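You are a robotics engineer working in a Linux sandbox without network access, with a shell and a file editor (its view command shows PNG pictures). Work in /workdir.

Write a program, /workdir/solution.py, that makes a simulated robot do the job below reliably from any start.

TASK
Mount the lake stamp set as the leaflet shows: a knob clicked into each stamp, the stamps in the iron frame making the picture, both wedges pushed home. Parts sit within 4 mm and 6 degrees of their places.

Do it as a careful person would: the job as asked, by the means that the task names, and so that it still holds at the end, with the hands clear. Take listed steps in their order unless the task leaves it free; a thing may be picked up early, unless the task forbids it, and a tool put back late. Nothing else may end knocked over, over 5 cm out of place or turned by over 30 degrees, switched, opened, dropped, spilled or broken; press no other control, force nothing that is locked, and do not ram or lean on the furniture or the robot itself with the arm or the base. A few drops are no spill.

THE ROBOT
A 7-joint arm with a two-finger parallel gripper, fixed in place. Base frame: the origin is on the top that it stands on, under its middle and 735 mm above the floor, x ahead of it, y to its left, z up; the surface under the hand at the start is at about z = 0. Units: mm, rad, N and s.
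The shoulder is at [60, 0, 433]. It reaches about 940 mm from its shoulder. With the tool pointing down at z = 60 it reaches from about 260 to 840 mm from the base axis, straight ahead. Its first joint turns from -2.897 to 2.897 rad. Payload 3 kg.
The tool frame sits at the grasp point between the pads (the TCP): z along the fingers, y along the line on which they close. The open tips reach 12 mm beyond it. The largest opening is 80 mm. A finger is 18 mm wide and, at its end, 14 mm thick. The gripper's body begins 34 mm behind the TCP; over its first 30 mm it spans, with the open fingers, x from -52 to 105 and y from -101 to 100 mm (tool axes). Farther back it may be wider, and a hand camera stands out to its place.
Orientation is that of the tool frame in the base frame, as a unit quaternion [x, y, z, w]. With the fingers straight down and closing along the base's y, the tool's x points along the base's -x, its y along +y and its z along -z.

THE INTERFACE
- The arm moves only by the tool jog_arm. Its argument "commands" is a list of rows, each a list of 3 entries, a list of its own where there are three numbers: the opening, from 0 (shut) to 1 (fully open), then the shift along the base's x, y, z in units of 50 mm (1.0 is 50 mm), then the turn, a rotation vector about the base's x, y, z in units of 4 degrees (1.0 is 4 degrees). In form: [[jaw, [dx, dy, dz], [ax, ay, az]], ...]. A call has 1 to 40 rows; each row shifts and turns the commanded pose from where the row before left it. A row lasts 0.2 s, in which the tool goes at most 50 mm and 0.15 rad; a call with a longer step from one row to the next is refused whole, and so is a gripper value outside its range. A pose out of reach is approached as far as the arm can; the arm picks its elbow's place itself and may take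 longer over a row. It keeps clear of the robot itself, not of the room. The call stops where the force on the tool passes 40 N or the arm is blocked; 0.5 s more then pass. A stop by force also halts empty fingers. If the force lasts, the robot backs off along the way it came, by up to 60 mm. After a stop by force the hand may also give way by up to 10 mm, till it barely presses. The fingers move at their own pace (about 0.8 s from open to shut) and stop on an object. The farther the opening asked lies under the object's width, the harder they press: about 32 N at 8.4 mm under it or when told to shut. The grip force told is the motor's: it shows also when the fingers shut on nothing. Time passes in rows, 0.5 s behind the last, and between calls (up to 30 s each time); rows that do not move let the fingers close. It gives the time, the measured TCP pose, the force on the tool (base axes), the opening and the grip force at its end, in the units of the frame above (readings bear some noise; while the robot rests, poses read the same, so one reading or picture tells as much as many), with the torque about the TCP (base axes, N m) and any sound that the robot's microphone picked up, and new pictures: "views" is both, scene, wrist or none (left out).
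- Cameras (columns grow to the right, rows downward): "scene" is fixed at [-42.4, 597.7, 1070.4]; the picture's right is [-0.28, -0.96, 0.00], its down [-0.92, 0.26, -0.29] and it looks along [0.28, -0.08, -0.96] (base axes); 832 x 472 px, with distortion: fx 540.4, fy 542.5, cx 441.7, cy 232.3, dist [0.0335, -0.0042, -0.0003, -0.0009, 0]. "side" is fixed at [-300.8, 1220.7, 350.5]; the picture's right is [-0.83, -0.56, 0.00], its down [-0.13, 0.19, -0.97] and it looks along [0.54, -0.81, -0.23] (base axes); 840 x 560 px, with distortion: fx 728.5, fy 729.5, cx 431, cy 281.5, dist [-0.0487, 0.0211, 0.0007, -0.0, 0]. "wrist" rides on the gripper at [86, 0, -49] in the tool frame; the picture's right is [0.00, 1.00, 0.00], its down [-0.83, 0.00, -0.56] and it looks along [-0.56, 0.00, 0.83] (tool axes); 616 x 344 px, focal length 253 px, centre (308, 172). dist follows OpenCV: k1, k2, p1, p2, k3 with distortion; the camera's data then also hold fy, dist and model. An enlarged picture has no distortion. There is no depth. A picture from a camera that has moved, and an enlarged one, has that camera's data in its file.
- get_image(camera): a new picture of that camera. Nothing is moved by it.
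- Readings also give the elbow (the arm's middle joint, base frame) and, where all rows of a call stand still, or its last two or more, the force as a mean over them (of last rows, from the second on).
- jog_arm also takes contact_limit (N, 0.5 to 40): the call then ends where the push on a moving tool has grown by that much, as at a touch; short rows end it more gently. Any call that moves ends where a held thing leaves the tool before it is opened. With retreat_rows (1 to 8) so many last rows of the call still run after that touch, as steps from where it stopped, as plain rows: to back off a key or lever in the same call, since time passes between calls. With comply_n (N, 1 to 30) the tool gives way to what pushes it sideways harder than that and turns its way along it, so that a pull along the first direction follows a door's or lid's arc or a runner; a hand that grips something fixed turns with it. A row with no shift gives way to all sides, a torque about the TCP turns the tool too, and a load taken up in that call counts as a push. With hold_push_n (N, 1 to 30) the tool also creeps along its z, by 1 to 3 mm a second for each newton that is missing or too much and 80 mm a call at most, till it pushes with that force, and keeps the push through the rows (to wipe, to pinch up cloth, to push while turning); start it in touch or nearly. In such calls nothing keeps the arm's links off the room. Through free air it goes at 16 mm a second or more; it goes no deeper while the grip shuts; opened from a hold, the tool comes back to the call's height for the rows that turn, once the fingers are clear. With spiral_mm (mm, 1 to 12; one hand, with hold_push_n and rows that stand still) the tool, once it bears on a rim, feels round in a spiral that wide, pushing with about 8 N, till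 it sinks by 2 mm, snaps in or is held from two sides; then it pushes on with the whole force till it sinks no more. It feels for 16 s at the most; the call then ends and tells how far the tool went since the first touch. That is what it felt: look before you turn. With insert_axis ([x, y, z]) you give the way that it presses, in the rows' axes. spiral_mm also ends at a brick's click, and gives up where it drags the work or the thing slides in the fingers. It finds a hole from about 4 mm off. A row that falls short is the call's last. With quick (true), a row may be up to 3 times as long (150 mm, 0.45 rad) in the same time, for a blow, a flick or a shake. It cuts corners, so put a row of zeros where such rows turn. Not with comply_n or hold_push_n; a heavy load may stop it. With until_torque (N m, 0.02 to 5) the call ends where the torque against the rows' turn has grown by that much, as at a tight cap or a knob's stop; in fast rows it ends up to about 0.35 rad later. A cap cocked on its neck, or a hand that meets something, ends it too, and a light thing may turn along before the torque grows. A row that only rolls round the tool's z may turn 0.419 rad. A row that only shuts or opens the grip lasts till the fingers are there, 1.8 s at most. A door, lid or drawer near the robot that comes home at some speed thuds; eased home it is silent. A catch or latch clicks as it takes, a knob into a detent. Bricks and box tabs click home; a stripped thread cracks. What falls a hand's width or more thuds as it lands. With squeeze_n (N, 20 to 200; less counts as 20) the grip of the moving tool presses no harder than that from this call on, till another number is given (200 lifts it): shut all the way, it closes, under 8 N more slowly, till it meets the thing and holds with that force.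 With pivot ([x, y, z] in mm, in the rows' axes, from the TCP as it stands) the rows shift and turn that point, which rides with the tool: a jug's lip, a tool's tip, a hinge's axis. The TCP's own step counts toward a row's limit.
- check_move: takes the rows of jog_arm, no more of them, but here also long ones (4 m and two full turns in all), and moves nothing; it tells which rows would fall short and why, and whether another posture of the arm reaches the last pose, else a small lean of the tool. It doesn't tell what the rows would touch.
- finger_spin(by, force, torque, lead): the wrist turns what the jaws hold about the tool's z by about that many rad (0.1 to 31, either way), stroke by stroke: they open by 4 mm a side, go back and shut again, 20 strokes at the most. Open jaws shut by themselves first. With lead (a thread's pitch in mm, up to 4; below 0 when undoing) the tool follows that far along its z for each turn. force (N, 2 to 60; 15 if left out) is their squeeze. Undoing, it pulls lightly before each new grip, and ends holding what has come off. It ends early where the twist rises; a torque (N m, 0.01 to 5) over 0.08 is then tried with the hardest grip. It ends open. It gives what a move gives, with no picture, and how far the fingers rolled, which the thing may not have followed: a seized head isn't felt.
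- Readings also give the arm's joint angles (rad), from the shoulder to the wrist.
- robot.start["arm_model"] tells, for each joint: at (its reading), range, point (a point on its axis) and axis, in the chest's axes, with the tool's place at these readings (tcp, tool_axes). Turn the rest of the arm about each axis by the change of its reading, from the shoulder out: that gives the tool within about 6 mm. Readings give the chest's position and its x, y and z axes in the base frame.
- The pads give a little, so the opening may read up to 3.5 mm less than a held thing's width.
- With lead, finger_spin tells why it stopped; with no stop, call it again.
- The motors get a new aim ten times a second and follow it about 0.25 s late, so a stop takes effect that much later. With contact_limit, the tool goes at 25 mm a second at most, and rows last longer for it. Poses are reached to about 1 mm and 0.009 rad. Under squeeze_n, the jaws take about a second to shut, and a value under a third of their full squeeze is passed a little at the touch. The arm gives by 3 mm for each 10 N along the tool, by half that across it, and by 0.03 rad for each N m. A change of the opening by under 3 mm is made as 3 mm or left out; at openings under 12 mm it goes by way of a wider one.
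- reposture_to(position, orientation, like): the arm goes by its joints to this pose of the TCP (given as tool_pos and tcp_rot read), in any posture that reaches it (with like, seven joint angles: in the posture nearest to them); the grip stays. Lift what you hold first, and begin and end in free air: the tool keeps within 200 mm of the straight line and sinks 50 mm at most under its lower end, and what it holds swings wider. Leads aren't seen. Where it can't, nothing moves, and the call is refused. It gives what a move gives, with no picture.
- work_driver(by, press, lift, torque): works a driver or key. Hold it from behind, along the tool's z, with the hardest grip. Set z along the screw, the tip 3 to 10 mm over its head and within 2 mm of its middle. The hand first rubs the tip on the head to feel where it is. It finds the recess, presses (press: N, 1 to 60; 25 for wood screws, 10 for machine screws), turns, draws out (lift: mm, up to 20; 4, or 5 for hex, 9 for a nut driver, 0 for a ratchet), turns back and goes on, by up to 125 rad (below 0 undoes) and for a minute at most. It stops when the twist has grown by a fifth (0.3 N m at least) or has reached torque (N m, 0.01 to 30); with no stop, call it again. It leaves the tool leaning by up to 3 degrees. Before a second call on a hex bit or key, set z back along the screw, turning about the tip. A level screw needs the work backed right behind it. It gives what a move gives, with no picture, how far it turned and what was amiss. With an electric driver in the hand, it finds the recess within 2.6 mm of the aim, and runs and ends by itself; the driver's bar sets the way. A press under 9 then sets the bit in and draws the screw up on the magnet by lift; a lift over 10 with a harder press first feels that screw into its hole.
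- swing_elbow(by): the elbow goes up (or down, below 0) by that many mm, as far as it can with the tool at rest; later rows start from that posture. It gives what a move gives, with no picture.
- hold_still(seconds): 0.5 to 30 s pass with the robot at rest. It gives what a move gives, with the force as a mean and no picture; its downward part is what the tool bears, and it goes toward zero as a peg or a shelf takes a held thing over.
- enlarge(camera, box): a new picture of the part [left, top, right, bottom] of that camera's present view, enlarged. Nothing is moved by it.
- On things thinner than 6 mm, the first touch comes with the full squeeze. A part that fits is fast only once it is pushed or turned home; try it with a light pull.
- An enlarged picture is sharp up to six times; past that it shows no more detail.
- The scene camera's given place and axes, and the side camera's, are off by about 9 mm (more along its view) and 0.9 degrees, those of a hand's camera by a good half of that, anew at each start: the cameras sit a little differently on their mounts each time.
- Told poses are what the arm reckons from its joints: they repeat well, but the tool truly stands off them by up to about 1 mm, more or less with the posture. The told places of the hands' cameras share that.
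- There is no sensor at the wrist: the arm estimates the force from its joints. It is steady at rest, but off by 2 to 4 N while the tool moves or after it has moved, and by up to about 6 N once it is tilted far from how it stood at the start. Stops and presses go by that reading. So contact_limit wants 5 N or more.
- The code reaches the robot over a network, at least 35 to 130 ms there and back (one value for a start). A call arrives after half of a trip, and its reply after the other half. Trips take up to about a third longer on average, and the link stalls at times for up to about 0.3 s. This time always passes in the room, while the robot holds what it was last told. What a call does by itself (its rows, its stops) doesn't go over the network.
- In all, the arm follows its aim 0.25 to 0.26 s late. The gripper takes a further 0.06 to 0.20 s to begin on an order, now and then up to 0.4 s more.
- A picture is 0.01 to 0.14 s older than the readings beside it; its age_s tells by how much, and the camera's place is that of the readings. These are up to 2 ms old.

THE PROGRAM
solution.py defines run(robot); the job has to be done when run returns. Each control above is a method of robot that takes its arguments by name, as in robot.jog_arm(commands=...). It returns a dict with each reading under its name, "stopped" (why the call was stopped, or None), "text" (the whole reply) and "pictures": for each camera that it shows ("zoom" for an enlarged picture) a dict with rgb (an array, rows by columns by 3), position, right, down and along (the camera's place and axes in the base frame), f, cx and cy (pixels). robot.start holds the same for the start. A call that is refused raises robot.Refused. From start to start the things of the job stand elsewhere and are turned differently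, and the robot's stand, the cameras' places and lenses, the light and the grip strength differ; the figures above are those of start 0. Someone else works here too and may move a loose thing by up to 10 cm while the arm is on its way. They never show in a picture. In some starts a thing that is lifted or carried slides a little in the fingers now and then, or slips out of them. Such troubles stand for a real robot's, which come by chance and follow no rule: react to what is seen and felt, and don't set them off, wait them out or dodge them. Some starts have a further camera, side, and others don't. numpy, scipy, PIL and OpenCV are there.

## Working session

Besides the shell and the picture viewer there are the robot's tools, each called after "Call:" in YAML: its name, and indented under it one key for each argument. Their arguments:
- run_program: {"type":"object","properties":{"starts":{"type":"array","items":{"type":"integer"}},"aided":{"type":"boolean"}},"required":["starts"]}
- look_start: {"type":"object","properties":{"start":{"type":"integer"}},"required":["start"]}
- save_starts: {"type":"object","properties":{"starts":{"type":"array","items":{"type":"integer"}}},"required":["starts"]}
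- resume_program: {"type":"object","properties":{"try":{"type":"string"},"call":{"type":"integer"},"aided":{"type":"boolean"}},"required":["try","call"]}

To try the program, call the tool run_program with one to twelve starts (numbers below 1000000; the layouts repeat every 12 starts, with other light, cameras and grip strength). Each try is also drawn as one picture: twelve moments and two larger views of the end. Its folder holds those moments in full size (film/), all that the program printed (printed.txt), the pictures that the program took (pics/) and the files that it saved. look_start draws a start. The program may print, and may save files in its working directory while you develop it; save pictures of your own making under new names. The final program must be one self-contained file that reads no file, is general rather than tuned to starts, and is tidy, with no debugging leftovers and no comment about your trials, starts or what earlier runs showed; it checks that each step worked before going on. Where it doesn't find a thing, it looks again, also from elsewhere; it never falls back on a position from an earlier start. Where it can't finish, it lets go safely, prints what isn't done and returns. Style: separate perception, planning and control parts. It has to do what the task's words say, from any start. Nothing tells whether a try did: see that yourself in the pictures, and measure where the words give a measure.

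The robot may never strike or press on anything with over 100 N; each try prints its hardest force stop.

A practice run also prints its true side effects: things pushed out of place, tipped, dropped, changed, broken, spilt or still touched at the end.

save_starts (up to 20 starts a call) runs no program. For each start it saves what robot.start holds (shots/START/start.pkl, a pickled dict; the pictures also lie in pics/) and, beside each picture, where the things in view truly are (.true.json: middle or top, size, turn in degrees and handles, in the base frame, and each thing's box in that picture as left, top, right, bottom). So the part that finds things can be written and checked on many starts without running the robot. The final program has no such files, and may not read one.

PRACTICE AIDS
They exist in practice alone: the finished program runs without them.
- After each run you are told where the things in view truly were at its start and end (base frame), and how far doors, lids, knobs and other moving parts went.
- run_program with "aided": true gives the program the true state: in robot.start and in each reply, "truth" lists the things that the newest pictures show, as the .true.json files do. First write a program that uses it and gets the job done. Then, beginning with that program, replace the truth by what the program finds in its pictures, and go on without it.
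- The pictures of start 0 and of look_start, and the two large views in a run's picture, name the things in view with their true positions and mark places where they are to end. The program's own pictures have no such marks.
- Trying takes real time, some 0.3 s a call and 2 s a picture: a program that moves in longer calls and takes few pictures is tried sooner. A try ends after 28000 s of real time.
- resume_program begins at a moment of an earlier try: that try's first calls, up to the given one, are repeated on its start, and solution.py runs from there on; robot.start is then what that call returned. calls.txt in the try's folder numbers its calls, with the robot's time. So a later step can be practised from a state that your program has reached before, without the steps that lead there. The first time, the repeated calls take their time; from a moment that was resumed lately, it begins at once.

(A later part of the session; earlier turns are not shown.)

Call:
run_program:
  starts: [48,49,50,51,52,53,54,55,56,57,58,59]
  aided: true

```text
start 48: the program ran to its end; ended at 2276 s after 1250 calls; force stops 0; side effects: none; picture: runs/031_start48/film.png
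truly, at the start (base frame, mm): treetop stamp middle [364.0, 776.0, 15.0], turned 49.0 degrees; cloud stamp middle [166.0, 756.0, 16.0], turned -42.0 degrees; bird stamp middle [185.0, 150.0, 16.0], turned 180.0 degrees; trunk stamp middle [312.0, 258.0, 16.0], turned -32.0 degrees; hillside stamp middle [112.0, 424.0, 13.0], turned -103.0 degrees; peak stamp middle [264.0, 780.0, 14.0], turned -95.0 degrees; ripple stamp middle [270.0, 160.0, 16.0], turned 180.0 degrees; shore stamp middle [80.0, 325.0, 10.0], turned -97.0 degrees; bay stamp middle [274.0, 712.0, 16.0], turned -104.0 degrees; short wedge middle [433.0, 215.0, 39.0], turned -90.0 degrees; long wedge middle [183.0, 430.0, 39.0], turned -90.0 degrees; stamp knob middle [343.0, 605.0, 13.0], turned -81.0 degrees; stamp knob middle [411.0, 492.0, 13.0], turned 18.0 degrees; stamp knob middle [405.0, 645.0, 13.0], turned -1.0 degrees; stamp knob middle [446.0, 434.0, 13.0], turned -146.0 degrees; stamp knob middle [261.0, 646.0, 13.0], turned -157.0 degrees
truly, at the end (base frame, mm): treetop stamp middle [349.0, 484.0, 21.0], turned -90.0 degrees; cloud stamp middle [349.0, 430.0, 21.0], turned -91.0 degrees; bird stamp middle [349.0, 381.0, 21.0], turned -90.0 degrees; trunk stamp middle [309.0, 490.0, 21.0], turned -90.0 degrees; hillside stamp middle [308.0, 429.0, 21.0], turned -90.0 degrees; peak stamp middle [308.0, 374.0, 21.0], turned -90.0 degrees; ripple stamp middle [269.0, 492.0, 21.0], turned -90.0 degrees; shore stamp middle [269.0, 437.0, 21.0], turned -90.0 degrees; bay stamp middle [269.0, 379.0, 21.0], turned -89.0 degrees; short wedge middle [311.0, 350.0, 44.0], turned 180.0 degrees; long wedge middle [248.0, 431.0, 44.0], turned -90.0 degrees; stamp knob middle [349.0, 381.0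, 42.0], turned 1.0 degrees; stamp knob middle [269.0, 492.0, 42.0], turned -150.0 degrees; stamp knob middle [269.0, 379.0, 42.0], turned -44.0 degrees; stamp knob middle [309.0, 490.0, 42.0], turned -105.0 degrees; stamp knob middle [349.0, 430.0, 42.0], turned 164.0 degrees
857 ripple knob: the knob has missed its hole
948 ripple knob: the knob has missed its hole
1250 The stamp set is mounted.

start 49: the program ran to its end; ended at 2268 s after 1238 calls; force stops 0; side effects: none; picture: runs/031_start49/film.png
truly, at the start (base frame, mm): treetop stamp middle [430.0, 483.0, 16.0], turned 144.0 degrees; cloud stamp middle [124.0, 682.0, 13.0], turned -172.0 degrees; bird stamp middle [185.0, 150.0, 16.0], turned -180.0 degrees; trunk stamp middle [296.0, 241.0, 16.0], turned 150.0 degrees; hillside stamp middle [136.0, 590.0, 16.0], turned -101.0 degrees; peak stamp middle [325.0, 654.0, 16.0], turned 78.0 degrees; ripple stamp middle [270.0, 160.0, 16.0], turned -180.0 degrees; shore stamp middle [144.0, 272.0, 16.0], turned 93.0 degrees; bay stamp middle [348.0, 573.0, 16.0], turned 29.0 degrees; short wedge middle [433.0, 215.0, 39.0], turned -90.0 degrees; long wedge middle [183.0, 430.0, 39.0], turned -90.0 degrees; stamp knob middle [395.0, 690.0, 13.0], turned -60.0 degrees; stamp knob middle [314.0, 704.0, 13.0], turned -146.0 degrees; stamp knob middle [276.0, 569.0, 13.0], turned 18.0 degrees; stamp knob middle [353.0, 771.0, 12.0], turned 3.0 degrees; stamp knob middle [402.0, 626.0, 13.0], turned 120.0 degrees
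truly, at the end (base frame, mm): treetop stamp middle [348.0, 483.0, 21.0], turned -90.0 degrees; cloud stamp middle [349.0, 431.0, 21.0], turned -90.0 degrees; bird stamp middle [349.0, 383.0, 21.0], turned -90.0 degrees; trunk stamp middle [307.0, 491.0, 21.0], turned -90.0 degrees; hillside stamp middle [308.0, 430.0, 21.0], turned -90.0 degrees; peak stamp middle [306.0, 374.0, 21.0], turned -90.0 degrees; ripple stamp middle [268.0, 494.0, 21.0], turned -90.0 degrees; shore stamp middle [269.0, 439.0, 21.0], turned -90.0 degrees; bay stamp middle [268.0, 379.0, 21.0], turned -90.0 degrees; short wedge middle [309.0, 351.0, 44.0], turned 1.0 degrees; long wedge middle [248.0, 432.0, 44.0], turned -90.0 degrees; stamp knob middle [308.0, 430.0, 42.0], turned -30.0 degrees; stamp knob middle [307.0, 491.0, 42.0], turned 76.0 degrees; stamp knob middle [348.0, 483.0, 42.0], turned 106.0 degrees; stamp knob middle [306.0, 374.0, 42.0], turned 18.0 degrees; stamp knob middle [268.0, 379.0, 42.0], turned -134.0 degrees
295 treetop knob: the part has slipped out of the fingers
627 peak knob: the part has slipped out of the fingers
793 bay stamp: the part has slipped out of the fingers
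1075 short wedge: the short wedge has met something over the frame
1108 short wedge: the short wedge has met something over the frame
1111 putting back: the part has slipped out of the fingers
1238 The stamp set is mounted.

start 50: the program ran to its end; ended at 1955 s after 1024 calls; force stops 0; side effects: none; picture: runs/031_start50/film.png
truly, at the start (base frame, mm): treetop stamp middle [333.0, 681.0, 15.0], turned 132.0 degrees; cloud stamp middle [244.0, 600.0, 16.0], turned 6.0 degrees; bird stamp middle [185.0, 50.0, 16.0], turned 180.0 degrees; trunk stamp middle [268.0, 145.0, 16.0], turned -126.0 degrees; hillside stamp middle [119.0, 484.0, 14.0], turned 52.0 degrees; peak stamp middle [339.0, 537.0, 16.0], turned 119.0 degrees; ripple stamp middle [270.0, 60.0, 16.0], turned 180.0 degrees; shore stamp middle [186.0, 200.0, 16.0], turned 173.0 degrees; bay stamp middle [261.0, 529.0, 16.0], turned 15.0 degrees; short wedge middle [433.0, 115.0, 39.0], turned -90.0 degrees; long wedge middle [183.0, 330.0, 39.0], turned -90.0 degrees; stamp knob middle [312.0, 612.0, 13.0], turned 45.0 degrees; stamp knob middle [457.0, 630.0, 13.0], turned 134.0 degrees; stamp knob middle [434.0, 302.0, 13.0], turned 45.0 degrees; stamp knob middle [456.0, 521.0, 13.0], turned 141.0 degrees; stamp knob middle [365.0, 603.0, 13.0], turned 136.0 degrees
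truly, at the end (base frame, mm): treetop stamp middle [349.0, 383.0, 21.0], turned -90.0 degrees; cloud stamp middle [349.0, 331.0, 21.0], turned -90.0 degrees; bird stamp middle [349.0, 282.0, 21.0], turned -90.0 degrees; trunk stamp middle [307.0, 390.0, 21.0], turned -90.0 degrees; hillside stamp middle [307.0, 330.0, 21.0], turned -90.0 degrees; peak stamp middle [308.0, 274.0, 21.0], turned -90.0 degrees; ripple stamp middle [267.0, 393.0, 21.0], turned -90.0 degrees; shore stamp middle [269.0, 337.0, 21.0], turned -91.0 degrees; bay stamp middle [268.0, 279.0, 21.0], turned -89.0 degrees; short wedge middle [310.0, 250.0, 44.0], turned -180.0 degrees; long wedge middle [248.0, 329.0, 44.0], turned -90.0 degrees; stamp knob middle [349.0, 331.0, 42.0], turned -75.0 degrees; stamp knob middle [269.0, 337.0, 42.0], turned 148.0 degrees; stamp knob middle [307.0, 390.0, 42.0], turned -42.0 degrees; stamp knob middle [267.0, 393.0, 42.0], turned -45.0 degrees; stamp knob middle [349.0, 282.0, 42.0], turned -150.0 degrees
442 peak stamp: the peak stamp is not where it was
1024 The stamp set is mounted.

start 51: the program ran to its end; ended at 2276 s after 1195 calls; force stops 0; side effects: none; picture: runs/031_start51/film.png
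truly, at the start (base frame, mm): treetop stamp middle [294.0, 716.0, 16.0], turned -8.0 degrees; cloud stamp middle [174.0, 775.0, 15.0], turned -12.0 degrees; bird stamp middle [185.0, 150.0, 16.0], turned -180.0 degrees; trunk stamp middle [270.0, 260.0, 16.0], turned -82.0 degrees; hillside stamp middle [118.0, 453.0, 13.0], turned 83.0 degrees; peak stamp middle [265.0, 615.0, 16.0], turned -176.0 degrees; ripple stamp middle [270.0, 160.0, 16.0], turned -180.0 degrees; shore stamp middle [46.0, 247.0, 10.0], turned 73.0 degrees; bay stamp middle [435.0, 481.0, 16.0], turned -103.0 degrees; short wedge middle [433.0, 215.0, 39.0], turned -90.0 degrees; long wedge middle [183.0, 430.0, 39.0], turned -90.0 degrees; stamp knob middle [456.0, 581.0, 13.0], turned -47.0 degrees; stamp knob middle [361.0, 747.0, 13.0], turned 161.0 degrees; stamp knob middle [342.0, 549.0, 13.0], turned 10.0 degrees; stamp knob middle [401.0, 640.0, 13.0], turned -62.0 degrees; stamp knob middle [342.0, 595.0, 13.0], turned -168.0 degrees
truly, at the end (base frame, mm): treetop stamp middle [350.0, 484.0, 21.0], turned -90.0 degrees; cloud stamp middle [350.0, 431.0, 21.0], turned -90.0 degrees; bird stamp middle [349.0, 382.0, 21.0], turned -91.0 degrees; trunk stamp middle [308.0, 490.0, 21.0], turned -90.0 degrees; hillside stamp middle [309.0, 429.0, 21.0], turned -90.0 degrees; peak stamp middle [309.0, 374.0, 21.0], turned -90.0 degrees; ripple stamp middle [268.0, 494.0, 21.0], turned -90.0 degrees; shore stamp middle [270.0, 438.0, 21.0], turned -89.0 degrees; bay stamp middle [268.0, 379.0, 21.0], turned -90.0 degrees; short wedge middle [309.0, 351.0, 44.0], turned 180.0 degrees; long wedge middle [248.0, 431.0, 44.0], turned -90.0 degrees; stamp knob middle [309.0, 374.0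, 42.0], turned -46.0 degrees; stamp knob middle [350.0, 484.0, 42.0], turned 118.0 degrees; stamp knob middle [308.0, 490.0, 42.0], turned -134.0 degrees; stamp knob middle [268.0, 494.0, 42.0], turned -101.0 degrees; stamp knob middle [349.0, 382.0, 42.0], turned -166.0 degrees
239 cloud stamp: the part has slipped out of the fingers
532 peak stamp: the part has slipped out of the fingers
678 peak knob: the part has slipped out of the fingers
985 shore knob: the part has slipped out of the fingers
1195 The stamp set is mounted.

start 52: the program ran to its end; ended at 1856 s after 1009 calls; force stops 0; side effects: none; picture: runs/031_start52/film.png
truly, at the start (base frame, mm): treetop stamp middle [215.0, 755.0, 16.0], turned -90.0 degrees; cloud stamp middle [69.0, 761.0, 13.0], turned 123.0 degrees; bird stamp middle [152.0, 279.0, 16.0], turned -16.0 degrees; trunk stamp middle [389.0, 147.0, 16.0], turned -103.0 degrees; hillside stamp middle [155.0, 634.0, 16.0], turned -86.0 degrees; peak stamp middle [300.0, 691.0, 16.0], turned 12.0 degrees; ripple stamp middle [220.0, 210.0, 16.0], turned -180.0 degrees; shore stamp middle [71.0, 298.0, 14.0], turned -54.0 degrees; bay stamp middle [275.0, 791.0, 16.0], turned -71.0 degrees; short wedge middle [383.0, 265.0, 39.0], turned -90.0 degrees; long wedge middle [133.0, 480.0, 39.0], turned -90.0 degrees; stamp knob middle [236.0, 692.0, 13.0], turned -100.0 degrees; stamp knob middle [261.0, 597.0, 13.0], turned 18.0 degrees; stamp knob middle [346.0, 752.0, 13.0], turned -85.0 degrees; stamp knob middle [365.0, 532.0, 13.0], turned -68.0 degrees; stamp knob middle [351.0, 708.0, 13.0], turned -49.0 degrees
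truly, at the end (base frame, mm): treetop stamp middle [297.0, 534.0, 21.0], turned -90.0 degrees; cloud stamp middle [300.0, 481.0, 21.0], turned -91.0 degrees; bird stamp middle [299.0, 432.0, 21.0], turned -90.0 degrees; trunk stamp middle [257.0, 541.0, 21.0], turned -90.0 degrees; hillside stamp middle [257.0, 479.0, 21.0], turned -90.0 degrees; peak stamp middle [258.0, 423.0, 21.0], turned -90.0 degrees; ripple stamp middle [218.0, 544.0, 21.0], turned -90.0 degrees; shore stamp middle [219.0, 488.0, 21.0], turned -90.0 degrees; bay stamp middle [219.0, 429.0, 21.0], turned -90.0 degrees; short wedge middle [261.0, 400.0, 44.0], turned 180.0 degrees; long wedge middle [198.0, 481.0, 44.0], turned -90.0 degrees; stamp knob middle [299.0, 432.0, 42.0], turned 60.0 degrees; stamp knob middle [297.0, 534.0, 42.0], turned -14.0 degrees; stamp knob middle [219.0, 429.0, 42.0], turned -135.0 degrees; stamp knob middle [257.0, 541.0, 42.0], turned 165.0 degrees; stamp knob middle [219.0, 488.0, 42.0], turned -105.0 degrees
1009 The stamp set is mounted.

start 53: the program ran to its end; ended at 1908 s after 999 calls; force stops 0; side effects: none; picture: runs/031_start53/film.png
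truly, at the start (base frame, mm): treetop stamp middle [686.0, 311.0, 16.0], turned -135.0 degrees; cloud stamp middle [736.0, 486.0, 10.0], turned 138.0 degrees; bird stamp middle [345.0, -10.0, 16.0], turned -163.0 degrees; trunk stamp middle [369.0, -267.0, 13.0], turned -44.0 degrees; hillside stamp middle [574.0, 262.0, 16.0], turned -128.0 degrees; peak stamp middle [697.0, 138.0, 16.0], turned 121.0 degrees; ripple stamp middle [304.0, -78.0, 16.0], turned 135.0 degrees; shore stamp middle [291.0, 87.0, 16.0], turned -31.0 degrees; bay stamp middle [775.0, 288.0, 16.0], turned -172.0 degrees; short wedge middle [458.0, -154.0, 39.0], turned -135.0 degrees; long wedge middle [433.0, 175.0, 39.0], turned -135.0 degrees; stamp knob middle [650.0, 177.0, 13.0], turned -96.0 degrees; stamp knob middle [723.0, 76.0, 13.0], turned 90.0 degrees; stamp knob middle [614.0, 33.0, 13.0], turned -155.0 degrees; stamp knob middle [640.0, 76.0, 13.0], turned -164.0 degrees; stamp knob middle [560.0, -40.0, 13.0], turned 74.0 degrees
truly, at the end (base frame, mm): treetop stamp middle [588.0, 94.0, 21.0], turned -135.0 degrees; cloud stamp middle [550.0, 57.0, 21.0], turned -135.0 degrees; bird stamp middle [516.0, 23.0, 21.0], turned -135.0 degrees; trunk stamp middle [563.0, 129.0, 21.0], turned -135.0 degrees; hillside stamp middle [522.0, 86.0, 21.0], turned -135.0 degrees; peak stamp middle [481.0, 48.0, 21.0], turned -135.0 degrees; ripple stamp middle [539.0, 159.0, 21.0], turned -135.0 degrees; shore stamp middle [500.0, 120.0, 21.0], turned -135.0 degrees; bay stamp middle [457.0, 78.0, 21.0], turned -135.0 degrees; short wedge middle [467.0, 28.0, 44.0], turned 135.0 degrees; long wedge middle [480.0, 129.0, 44.0], turned -135.0 degrees; stamp knob middle [550.0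, 57.0, 42.0], turned 149.0 degrees; stamp knob middle [500.0, 120.0, 42.0], turned -135.0 degrees; stamp knob middle [588.0, 94.0, 42.0], turned -116.0 degrees; stamp knob middle [516.0, 23.0, 42.0], turned 45.0 degrees; stamp knob middle [539.0, 159.0, 42.0], turned 60.0 degrees
999 The stamp set is mounted.

start 54: the program ran to its end; ended at 1855 s after 1014 calls; force stops 0; side effects: none; picture: runs/031_start54/film.png
truly, at the start (base frame, mm): treetop stamp middle [743.0, 341.0, 16.0], turned -134.0 degrees; cloud stamp middle [586.0, 356.0, 16.0], turned -64.0 degrees; bird stamp middle [237.0, -25.0, 16.0], turned 135.0 degrees; trunk stamp middle [413.0, -35.0, 16.0], turned 45.0 degrees; hillside stamp middle [349.0, 233.0, 10.0], turned -62.0 degrees; peak stamp middle [778.0, 286.0, 16.0], turned 125.0 degrees; ripple stamp middle [304.0, -78.0, 16.0], turned 135.0 degrees; shore stamp middle [296.0, 57.0, 16.0], turned 172.0 degrees; bay stamp middle [660.0, 184.0, 16.0], turned 151.0 degrees; short wedge middle [458.0, -154.0, 39.0], turned -135.0 degrees; long wedge middle [433.0, 175.0, 39.0], turned -135.0 degrees; stamp knob middle [644.0, 265.0, 13.0], turned 151.0 degrees; stamp knob middle [728.0, 232.0, 13.0], turned -141.0 degrees; stamp knob middle [628.0, 60.0, 13.0], turned 164.0 degrees; stamp knob middle [520.0, -56.0, 13.0], turned -5.0 degrees; stamp knob middle [606.0, -19.0, 13.0], turned -66.0 degrees
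truly, at the end (base frame, mm): treetop stamp middle [588.0, 94.0, 21.0], turned -135.0 degrees; cloud stamp middle [551.0, 57.0, 21.0], turned -135.0 degrees; bird stamp middle [517.0, 24.0, 21.0], turned -135.0 degrees; trunk stamp middle [564.0, 128.0, 21.0], turned -135.0 degrees; hillside stamp middle [519.0, 86.0, 21.0], turned -135.0 degrees; peak stamp middle [481.0, 48.0, 21.0], turned -135.0 degrees; ripple stamp middle [539.0, 159.0, 21.0], turned -136.0 degrees; shore stamp middle [499.0, 119.0, 21.0], turned -135.0 degrees; bay stamp middle [458.0, 79.0, 21.0], turned -135.0 degrees; short wedge middle [467.0, 29.0, 44.0], turned -44.0 degrees; long wedge middle [481.0, 129.0, 44.0], turned -135.0 degrees; stamp knob middle [517.0, 24.0, 42.0], turned 136.0 degrees; stamp knob middle [588.0, 94.0, 42.0], turned 61.0 degrees; stamp knob middle [551.0, 57.0, 42.0], turned 105.0 degrees; stamp knob middle [481.0, 48.0, 42.0], turned -15.0 degrees; stamp knob middle [458.0, 79.0, 42.0], turned 49.0 degrees
805 bay knob: the part has slipped out of the fingers
839 bay knob: the part has slipped out of the fingers
1014 The stamp set is mounted.

start 55: the program ran to its end; ended at 1763 s after 997 calls; force stops 0; side effects: none; picture: runs/031_start55/film.png
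truly, at the start (base frame, mm): treetop stamp middle [265.0, 705.0, 16.0], turned -90.0 degrees; cloud stamp middle [24.0, 724.0, 10.0], turned -156.0 degrees; bird stamp middle [185.0, 150.0, 16.0], turned -180.0 degrees; trunk stamp middle [296.0, 290.0, 16.0], turned -170.0 degrees; hillside stamp middle [52.0, 535.0, 10.0], turned -139.0 degrees; peak stamp middle [336.0, 679.0, 16.0], turned -109.0 degrees; ripple stamp middle [270.0, 160.0, 16.0], turned -180.0 degrees; shore stamp middle [161.0, 294.0, 16.0], turned 29.0 degrees; bay stamp middle [434.0, 499.0, 16.0], turned -97.0 degrees; short wedge middle [433.0, 215.0, 39.0], turned -90.0 degrees; long wedge middle [183.0, 430.0, 39.0], turned -90.0 degrees; stamp knob middle [267.0, 596.0, 13.0], turned -83.0 degrees; stamp knob middle [400.0, 582.0, 13.0], turned -80.0 degrees; stamp knob middle [398.0, 549.0, 14.0], turned 8.0 degrees; stamp knob middle [308.0, 574.0, 13.0], turned -107.0 degrees; stamp knob middle [343.0, 777.0, 11.0], turned 128.0 degrees
truly, at the end (base frame, mm): treetop stamp middle [349.0, 483.0, 21.0], turned -90.0 degrees; cloud stamp middle [349.0, 429.0, 21.0], turned -90.0 degrees; bird stamp middle [349.0, 382.0, 21.0], turned -90.0 degrees; trunk stamp middle [307.0, 490.0, 21.0], turned -90.0 degrees; hillside stamp middle [308.0, 428.0, 21.0], turned -89.0 degrees; peak stamp middle [308.0, 374.0, 21.0], turned -90.0 degrees; ripple stamp middle [268.0, 493.0, 21.0], turned -90.0 degrees; shore stamp middle [268.0, 437.0, 21.0], turned -90.0 degrees; bay stamp middle [269.0, 380.0, 21.0], turned -90.0 degrees; short wedge middle [310.0, 350.0, 44.0], turned 180.0 degrees; long wedge middle [248.0, 432.0, 44.0], turned -90.0 degrees; stamp knob middle [349.0, 483.0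, 42.0], turned -120.0 degrees; stamp knob middle [268.0, 493.0, 42.0], turned 91.0 degrees; stamp knob middle [308.0, 374.0, 42.0], turned -104.0 degrees; stamp knob middle [268.0, 437.0, 42.0], turned -58.0 degrees; stamp knob middle [349.0, 382.0, 42.0], turned -16.0 degrees
997 The stamp set is mounted.

start 56: the program ran to its end; ended at 1906 s after 1029 calls; force stops 0; side effects: none; picture: runs/031_start56/film.png
truly, at the start (base frame, mm): treetop stamp middle [646.0, 253.0, 16.0], turned -18.0 degrees; cloud stamp middle [533.0, 432.0, 10.0], turned -24.0 degrees; bird stamp middle [237.0, -25.0, 16.0], turned 135.0 degrees; trunk stamp middle [375.0, -7.0, 16.0], turned -127.0 degrees; hillside stamp middle [346.0, 267.0, 10.0], turned 176.0 degrees; peak stamp middle [808.0, 275.0, 16.0], turned 38.0 degrees; ripple stamp middle [198.0, 85.0, 10.0], turned -129.0 degrees; shore stamp middle [334.0, 63.0, 16.0], turned -86.0 degrees; bay stamp middle [740.0, 259.0, 16.0], turned -124.0 degrees; short wedge middle [458.0, -154.0, 39.0], turned -135.0 degrees; long wedge middle [433.0, 175.0, 39.0], turned -135.0 degrees; stamp knob middle [705.0, 177.0, 13.0], turned 71.0 degrees; stamp knob middle [662.0, 166.0, 13.0], turned 9.0 degrees; stamp knob middle [534.0, -39.0, 13.0], turned -39.0 degrees; stamp knob middle [580.0, 203.0, 13.0], turned -56.0 degrees; stamp knob middle [850.0, 112.0, 8.0], turned 132.0 degrees
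truly, at the end (base frame, mm): treetop stamp middle [588.0, 95.0, 21.0], turned -135.0 degrees; cloud stamp middle [552.0, 57.0, 21.0], turned -135.0 degrees; bird stamp middle [517.0, 24.0, 21.0], turned -135.0 degrees; trunk stamp middle [564.0, 129.0, 21.0], turned -136.0 degrees; hillside stamp middle [522.0, 86.0, 21.0], turned -136.0 degrees; peak stamp middle [484.0, 48.0, 21.0], turned -136.0 degrees; ripple stamp middle [539.0, 158.0, 21.0], turned -136.0 degrees; shore stamp middle [499.0, 119.0, 21.0], turned -136.0 degrees; bay stamp middle [458.0, 79.0, 21.0], turned -135.0 degrees; short wedge middle [467.0, 29.0, 44.0], turned 135.0 degrees; long wedge middle [480.0, 129.0, 44.0], turned -135.0 degrees; stamp knob middle [552.0, 57.0, 42.0], turned 14.0 degrees; stamp knob middle [517.0, 24.0, 42.0], turned 118.0 degrees; stamp knob middle [499.0, 119.0, 42.0], turned -91.0 degrees; stamp knob middle [588.0, 95.0, 42.0], turned 104.0 degrees; stamp knob middle [458.0, 79.0, 42.0], turned 120.0 degrees
564 hillside knob: the part has slipped out of the fingers
1029 The stamp set is mounted.

start 57: the program ran to its end; ended at 2096 s after 1101 calls; force stops 0; side effects: none; picture: runs/031_start57/film.png
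truly, at the start (base frame, mm): treetop stamp middle [215.0, 705.0, 16.0], turned -90.0 degrees; cloud stamp middle [98.0, 735.0, 16.0], turned 87.0 degrees; bird stamp middle [116.0, 232.0, 16.0], turned 4.0 degrees; trunk stamp middle [220.0, 260.0, 16.0], turned -82.0 degrees; hillside stamp middle [38.0, 507.0, 10.0], turned -32.0 degrees; peak stamp middle [331.0, 702.0, 16.0], turned -175.0 degrees; ripple stamp middle [220.0, 160.0, 16.0], turned -180.0 degrees; shore stamp middle [77.0, 323.0, 14.0], turned -74.0 degrees; bay stamp middle [298.0, 611.0, 16.0], turned -38.0 degrees; short wedge middle [383.0, 215.0, 39.0], turned -90.0 degrees; long wedge middle [133.0, 430.0, 39.0], turned -90.0 degrees; stamp knob middle [218.0, 558.0, 13.0], turned -114.0 degrees; stamp knob middle [317.0, 789.0, 8.0], turned 85.0 degrees; stamp knob middle [352.0, 386.0, 13.0], turned -110.0 degrees; stamp knob middle [375.0, 504.0, 13.0], turned -5.0 degrees; stamp knob middle [423.0, 668.0, 11.0], turned -32.0 degrees
truly, at the end (base frame, mm): treetop stamp middle [297.0, 483.0, 21.0], turned -90.0 degrees; cloud stamp middle [298.0, 431.0, 21.0], turned -91.0 degrees; bird stamp middle [298.0, 382.0, 21.0], turned -90.0 degrees; trunk stamp middle [257.0, 490.0, 21.0], turned -90.0 degrees; hillside stamp middle [257.0, 429.0, 21.0], turned -89.0 degrees; peak stamp middle [257.0, 374.0, 21.0], turned -90.0 degrees; ripple stamp middle [219.0, 493.0, 21.0], turned -91.0 degrees; shore stamp middle [218.0, 437.0, 21.0], turned -90.0 degrees; bay stamp middle [219.0, 379.0, 21.0], turned -90.0 degrees; short wedge middle [260.0, 351.0, 44.0], turned 180.0 degrees; long wedge middle [198.0, 430.0, 44.0], turned -90.0 degrees; stamp knob middle [257.0, 490.0, 42.0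], turned -134.0 degrees; stamp knob middle [219.0, 379.0, 42.0], turned -107.0 degrees; stamp knob middle [298.0, 431.0, 42.0], turned -166.0 degrees; stamp knob middle [218.0, 437.0, 42.0], turned 107.0 degrees; stamp knob middle [257.0, 374.0, 42.0], turned -75.0 degrees
216 cloud stamp: the part has slipped out of the fingers
244 cloud stamp: the part has slipped out of the fingers
674 ripple stamp: the ripple stamp is not where it was
728 ripple stamp: the part has slipped out of the fingers
830 ripple knob: the part has slipped out of the fingers
1101 The stamp set is mounted.

start 58: the program ran to its end; ended at 2210 s after 1201 calls; force stops 0; side effects: none; picture: runs/031_start58/film.png
truly, at the start (base frame, mm): treetop stamp middle [760.0, 300.0, 16.0], turned -62.0 degrees; cloud stamp middle [656.0, 442.0, 15.0], turned 146.0 degrees; bird stamp middle [237.0, -25.0, 16.0], turned 135.0 degrees; trunk stamp middle [373.0, -23.0, 16.0], turned 72.0 degrees; hillside stamp middle [368.0, 204.0, 14.0], turned -177.0 degrees; peak stamp middle [647.0, 33.0, 16.0], turned 48.0 degrees; ripple stamp middle [304.0, -78.0, 16.0], turned 135.0 degrees; shore stamp middle [258.0, 179.0, 10.0], turned 98.0 degrees; bay stamp middle [624.0, 197.0, 16.0], turned 102.0 degrees; short wedge middle [458.0, -154.0, 39.0], turned -135.0 degrees; long wedge middle [433.0, 175.0, 39.0], turned -135.0 degrees; stamp knob middle [615.0, -6.0, 13.0], turned -50.0 degrees; stamp knob middle [729.0, 177.0, 13.0], turned 95.0 degrees; stamp knob middle [687.0, 207.0, 13.0], turned -168.0 degrees; stamp knob middle [663.0, 130.0, 13.0], turned 41.0 degrees; stamp knob middle [670.0, 290.0, 13.0], turned 95.0 degrees
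truly, at the end (base frame, mm): treetop stamp middle [589.0, 95.0, 21.0], turned -135.0 degrees; cloud stamp middle [552.0, 58.0, 21.0], turned -135.0 degrees; bird stamp middle [518.0, 25.0, 21.0], turned -135.0 degrees; trunk stamp middle [565.0, 129.0, 21.0], turned -135.0 degrees; hillside stamp middle [521.0, 87.0, 21.0], turned -135.0 degrees; peak stamp middle [482.0, 48.0, 21.0], turned -135.0 degrees; ripple stamp middle [538.0, 160.0, 21.0], turned -135.0 degrees; shore stamp middle [499.0, 120.0, 21.0], turned -135.0 degrees; bay stamp middle [458.0, 78.0, 21.0], turned -135.0 degrees; short wedge middle [467.0, 29.0, 44.0], turned 135.0 degrees; long wedge middle [480.0, 130.0, 44.0], turned -135.0 degrees; stamp knob middle [538.0, 160.0, 42.0], turned -94.0 degrees; stamp knob middle [565.0, 129.0, 42.0], turned 120.0 degrees; stamp knob middle [589.0, 95.0, 42.0], turned -60.0 degrees; stamp knob middle [521.0, 87.0, 42.0], turned -165.0 degrees; stamp knob middle [552.0, 58.0, 42.0], turned 121.0 degrees
511 peak stamp: the part has slipped out of the fingers
570 trunk knob: the part has slipped out of the fingers
955 bay knob: the knob is not where it was
1071 long wedge: the long wedge has met something over the frame
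1102 putting back: the long wedge has missed its hole
1136 long wedge: the part has slipped out of the fingers
1201 The stamp set is mounted.

start 59: the program ran to its end; ended at 1797 s after 968 calls; force stops 0; side effects: none; picture: runs/031_start59/film.png
truly, at the start (base frame, mm): treetop stamp middle [701.0, 327.0, 16.0], turned -156.0 degrees; cloud stamp middle [602.0, 413.0, 15.0], turned 131.0 degrees; bird stamp middle [237.0, -25.0, 16.0], turned 135.0 degrees; trunk stamp middle [378.0, -33.0, 16.0], turned -179.0 degrees; hillside stamp middle [346.0, 187.0, 13.0], turned 60.0 degrees; peak stamp middle [743.0, 221.0, 16.0], turned -25.0 degrees; ripple stamp middle [304.0, -78.0, 16.0], turned 135.0 degrees; shore stamp middle [276.0, 73.0, 16.0], turned 49.0 degrees; bay stamp middle [615.0, 11.0, 16.0], turned 81.0 degrees; short wedge middle [458.0, -154.0, 39.0], turned -135.0 degrees; long wedge middle [433.0, 175.0, 39.0], turned -135.0 degrees; stamp knob middle [636.0, 200.0, 13.0], turned -48.0 degrees; stamp knob middle [719.0, 272.0, 13.0], turned -151.0 degrees; stamp knob middle [761.0, 304.0, 13.0], turned 134.0 degrees; stamp knob middle [687.0, 163.0, 13.0], turned -56.0 degrees; stamp knob middle [543.0, -28.0, 13.0], turned -153.0 degrees
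truly, at the end (base frame, mm): treetop stamp middle [587.0, 95.0, 21.0], turned -136.0 degrees; cloud stamp middle [550.0, 57.0, 21.0], turned -136.0 degrees; bird stamp middle [516.0, 24.0, 21.0], turned -135.0 degrees; trunk stamp middle [563.0, 130.0, 21.0], turned -135.0 degrees; hillside stamp middle [520.0, 87.0, 21.0], turned -135.0 degrees; peak stamp middle [481.0, 47.0, 21.0], turned -136.0 degrees; ripple stamp middle [538.0, 159.0, 21.0], turned -135.0 degrees; shore stamp middle [499.0, 120.0, 21.0], turned -135.0 degrees; bay stamp middle [457.0, 79.0, 21.0], turned -135.0 degrees; short wedge middle [466.0, 29.0, 44.0], turned -45.0 degrees; long wedge middle [480.0, 130.0, 44.0], turned -135.0 degrees; stamp knob middle [550.0, 57.0, 42.0], turned -136.0 degrees; stamp knob middle [481.0, 47.0, 42.0], turned -151.0 degrees; stamp knob middle [563.0, 130.0, 42.0], turned -122.0 degrees; stamp knob middle [516.0, 24.0, 42.0], turned -156.0 degrees; stamp knob middle [520.0, 87.0, 42.0], turned 60.0 degrees
872 short wedge: the part has slipped out of the fingers
968 The stamp set is mounted.
```

```bash
cd /workdir; awk '$1>=800 && $1<=965' runs/031_start48/notes.txt | grep -v -e 'fit settled' -e review_frame -e 'feel  $' -e '! jog' | cut -c1-150 | head -75
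```

```text
 804 1434.3   fit inspect knob m0.89 at [-174.4 -120.6   12.1] tilt 83.9 moved [-0.1  0.1 -1.9] 3.3 err [-0.1  0.2 -0.4] tt 81 #155
 804 1434.3   accept True knob m0.87 at [-174.1 -120.4   13.4] tilt 81 err [ 0.  -0.   0.9] tt 81
 804 1434.3 ===== ripple knob
 804 1434.3 scene 29
 804 1434.3 grip knob cost 0.8 open 31.0 tilt 50
 808 1441.0   fit check knob m0.90 at [-174.5 -120.6   13.4] tilt 81.0 moved [-0.2  0.3 -0. ] 0.1 err [-0.2  0.3  0.8] tt 81 #158
 810 1446.1    feel -> 0.8 f [-1.8  0.4  2.1] w 30.7
 811 1447.3   hold w 15.5 of 17.0
 812 1448.9 stand
 816 1460.8    feel -> 1.0 f [1.5 0.3 0. ] w 15.5
 818 1463.6 grip knob cost 0.8 open 31.0 tilt 0
 822 1470.6   fit check knob m0.90 at [-215.9  127.    28.5] tilt 0.0 moved [ 2.   0.9 -0. ] 0.5 err [ 0.4  0.9 -0. ] tt 0 #159
 824 1475.5    feel -> 1.0 f [ 1.1 -0.7  1.8] w 30.7
 825 1476.7   hold w 15.8 of 17.0
 826 1478.3 click_knob ripple
 829 1485.4   fit check ripple m0.97 at [-62.  -38.1  21. ] tilt 0.0 moved [-0.1 -0.2 -0. ] 0.3 err [ 0.3 -0.1  0.5] tt 0 #160
 831 1490.8    feel -> 9.3 f [2.  1.3 1.7] w 15.8
 834 1495.5    feel -> 9.1 f [0.8 0.9 1.5] w 15.8
 837 1500.6    feel -> 8.3 f [1.1 0.3 0.8] w 15.8
 840 1505.9    feel -> 7.3 f [ 1.2 -0.5  1.2] w 15.8
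 843 1511.2    feel -> 6.4 f [ 3.5 -1.3 12. ] w 15.8
 846 1516.0    feel -> 4.6 f [ 2.4 -0.3  9.4] w 15.8
 849 1520.7    feel -> 3.0 f [ 1.5 -2.5  8.2] w 15.8
 852 1525.6    feel -> 2.8 f [ 1.4 -1.   5.3] w 15.8
 855 1530.8    feel -> 2.3 f [ 1.5 -1.1  6. ] w 15.8
 857 1533.3   SETBACK in click_knob the knob has missed its hole
 857 1533.3 PRINT ripple knob: the knob has missed its hole
 857 1533.3 ===== ripple knob
 858 1534.3 ===== putting back
 858 1534.3 stand
 862 1547.2    feel -> 0.9 f [ 1.5 -0.3  0.7] w 15.8
 870 1558.6   fit inspect knob m0.91 at [-216.8  128.5   22.5] tilt 73.4 moved [ 3.5  1.8 -6. ] 73.7 err [-0.1 -0.2 -2.1] tt 82 #161
 870 1558.6   accept True knob m0.91 at [-216.8  128.5   22.5] tilt 73 err [-0.1 -0.2 -2.1] tt 82
 870 1558.6 scene 30
 877 1569.3   follow (array([0. , 0.2, 0. ]), np.float64(-0.03))
 883 1584.1   fit inspect shore m0.97 at [ -4.1 -36.7  20.1] tilt 0.8 moved [-0.5 -2.5 -0.9] 0.9 err [-0.2  0.  -0.4] tt 0 #173
 883 1584.1   accept True shore m0.95 at [ -4.2 -37.   21. ] tilt 0 err [-0.5  0.1  0.5] tt 0
 889 1594.3   fit inspect ripple m0.96 at [-59.5 -43.   20.5] tilt 2.4 moved [-4.8 -2.5 -0.5] 2.7 err [ 0.5 -0.6 -0. ] tt 0 #175
 889 1594.3   accept True ripple m0.94 at [-59.4 -43.2  21. ] tilt 0 err [ 0.3 -0.7  0.5] tt 0
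 889 1594.3 scene 31
 889 1594.3 nudge? ripple [ 2.9 -6.4 -0. ] [0.  0.  1.2]
 889 1594.3 shove ripple cost 4.8 open 0.0 tilt 0 cost 4.8 open 0.0 tilt 0
 894 1604.7    feel -> 0.9 f [1.5 0.7 0.7] w 0.0
 894 1604.7 feel 
 895 1606.3    feel -> 0.5 f [ 1.6  0.  -0.1] w 0.0
 903 1620.0   fit inspect ripple m0.93 at [-59.6 -36.6  20.7] tilt 0.8 moved [-1.4  0.2 -0.6] 1.8 err [-0.1 -0.5  0.2] tt 0 #177
 903 1620.0   accept True ripple m0.92 at [-59.6 -36.7  21. ] tilt 0 err [-0.2 -0.5  0.5] tt 0
 903 1620.0 ===== ripple knob
 903 1620.0 scene 32
 910 1630.6   follow (array([0.1, 0.1, 0. ]), np.float64(-0.14))
 910 1630.6 scene 33
 910 1630.6 grip knob cost 3.8 open 22.1 tilt 40
 914 1640.1   fit check knob m0.91 at [-216.9  128.9   22.5] tilt 73.5 moved [0.4 0.1 0. ] 1.3 err [ 0.3 -0.1 -2.1] tt 82 #188
 916 1645.2    feel -> 0.5 f [1.6 1.5 3.9] w 21.7
 917 1646.6   hold w 15.8 of 18.6
 918 1648.2 stand
 922 1659.7    feel -> 12.1 f [ 0.2 -1.2  2.1] w 15.5
 925 1663.9    feel -> 12.1 f [-0.7 -0.1  1.7] w 15.5
 928 1668.2    feel -> 11.8 f [-0.7 -0.9  2.4] w 15.5
 931 1672.5    feel -> 11.5 f [0.5 0.2 0.8] w 15.5
 934 1677.0    feel -> 11.2 f [1.9 0.8 3.5] w 15.5
 937 1681.5    feel -> 11.2 f [ 1.1 -0.5  1.5] w 15.5
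 940 1685.9    feel -> 10.8 f [ 1.9 -0.2  2.8] w 15.5
 943 1690.7    feel -> 10.3 f [ 2.5 -0.1  2.4] w 15.5
 946 1695.5    feel -> 9.8 f [0.2 0.8 1.1] w 15.5
 948 1697.9   SETBACK in stand the knob has missed its hole
 948 1697.9 PRINT ripple knob: the knob has missed its hole
 948 1697.9 ===== ripple knob
 949 1698.9 ===== putting back
 949 1698.9 stand
 953 1708.9    feel -> 2.6 f [-2.7 -0.7  6.3] w 15.5
 961 1723.5   fit inspect knob m0.02 at [-175.6  120.1   -3.4] tilt 22.6 moved [ -4.9  10.6 -31.9] 22.9 #189
 961 1723.5   accept False knob m0.61 at [-165.4  153.3   24.8] tilt 178 err [-0.2  0.4 -1.8] tt 180
 961 1723.5 search
 961 1723.5 overview  
```

```bash
cd /workdir && awk '$1>=1060 && $1<=1175' runs/031_start58/notes.txt | grep -v -e 'fit settled' -e review_frame -e 'feel  $' -e '! jog' | cut -c1-150 | head -60
```

```text
1062 1974.0   fit check long m0.75 at [   1.  -120.7   38.9] tilt 0.1 moved [-0.1 -0.9 -0. ] 0.2 err [-0.9 -1.6  0.4] tt 0 #225
1064 1979.0    feel -> 0.4 f [ 0.1 -1.   0.5] w 21.7
1065 1980.4   hold w 7.8 of 8.0
1066 1982.0 set_wedge 
1070 1987.4    feel -> 3.0 f [-0.6 -1.7  6.3] w 7.8
1071 1988.8   SETBACK in set_wedge the long wedge has met something over the frame
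1071 1988.8 PRINT long wedge: the long wedge has met something over the frame
1071 1988.8 ===== long wedge
1072 1989.8 ===== putting back
1072 1989.8 stand
1076 1996.2    feel -> 7.4 f [ 0.5 -2.2  0.5] w 7.4
1079 2000.9    feel -> 7.4 f [ 1.3 -1.1  1.2] w 7.4
1082 2005.3    feel -> 8.2 f [-2.6 -5.   0.7] w 7.4
1085 2010.0    feel -> 9.9 f [3.  1.6 0.6] w 7.4
1088 2014.3    feel -> 9.1 f [-2.5 -3.9  0.9] w 7.4
1091 2018.9    feel -> 7.1 f [-0.4 -2.1  0.8] w 7.4
1094 2023.7    feel -> 7.1 f [-0.2 -2.1  1.8] w 7.4
1097 2028.2    feel -> 7.3 f [-0.4 -2.6  1. ] w 7.4
1100 2032.9    feel -> 10.2 f [-0.5 -0.8 -0.1] w 7.4
1102 2035.3   SETBACK in stand the long wedge has missed its hole
1102 2035.3 PRINT putting back: the long wedge has missed its hole
1102 2035.3 ===== putting down
1102 2035.3 lay_down
1106 2046.7    feel -> 4.2 f [ 0.1 -1.6  4.1] w 7.4
1114 2058.0   fit inspect long m0.71 at [-170.4 -247.9   50.1] tilt 69.9 moved [ -4.4  -2.1 -39.3] 10.9 err [ 44.4 -28.5  17.5] tt 0 #226
1114 2058.0   accept True long m0.75 at [-158.8 -300.1   33. ] tilt 0 err [-0.7  0.2  0.5] tt 0
1114 2058.0 scene 43
1121 2072.0   follow (array([-0.2,  0.6,  0. ]), np.float64(0.0))
1128 2086.4   fit inspect peak m0.83 at [55.2  2.7 20.5] tilt 0.9 moved [ 1.7  0.3 -0.5] 0.9 err [ 0.  -0.2 -0.1] tt 0 #238
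1128 2086.4   accept True peak m0.80 at [55.2  3.  21. ] tilt 0 err [ 0.3 -0.4  0.5] tt 0
1128 2086.4 scene 44
1128 2086.4 grip long cost 0.8 open 22.0 tilt 0
1132 2096.3   fit check long m0.83 at [-158.5 -299.7   33. ] tilt 0.4 moved [ 0.  -0.5 -0. ] 0.3 err [-0.7 -0.3  0.4] tt 0 #240
1134 2101.4    feel -> 0.5 f [-0.6 -1.3  1.5] w 21.9
1135 2102.8   hold w 7.8 of 8.0
1136 2104.0 PRINT long wedge: the part has slipped out of the fingers
1136 2104.0 ===== long wedge
1137 2105.0 search
1137 2105.0 overview  
1147 2119.2   fit inspect long m0.21 at [-166.4 -307.6   -4.9] tilt 75.1 moved [  9.8   5.9 -30.9] 24.7 err [ -1.7  10.9 -37.5] tt 0 #241
1147 2119.2   accept False long m0.52 at [-155.2 -322.4   17.7] tilt 125 err [-20.1  13.4 -14.8] tt 0
1147 2119.2 overview  
1157 2133.7   fit inspect long m0.13 at [-171.5 -320.     9.8] tilt 32.8 moved [  1.4  18.5 -16.2] 58.0 err [ -6.8  23.2 -22.7] tt 0 #243
1157 2133.7   accept True long m0.71 at [-159.4 -299.4   33. ] tilt 0 err [-0.9  0.1  0.4] tt 0
1157 2133.7 scene 45
1164 2147.9   follow (array([-0.2,  0.6,  0. ]), np.float64(-0.04))
1164 2147.9 scene 46
1164 2147.9 grip long cost 0.8 open 22.0 tilt 0
1168 2155.0   fit check long m0.84 at [-159.5 -299.2   32.9] tilt 0.4 moved [ 0.2 -0.  -0. ] 0.5 err [-0.7  0.1  0.4] tt 0 #255
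1170 2160.2    feel -> 1.2 f [-0.1 -0.8  1. ] w 22.2
1171 2161.3   hold w 7.8 of 8.0
1172 2162.9 set_wedge 
```

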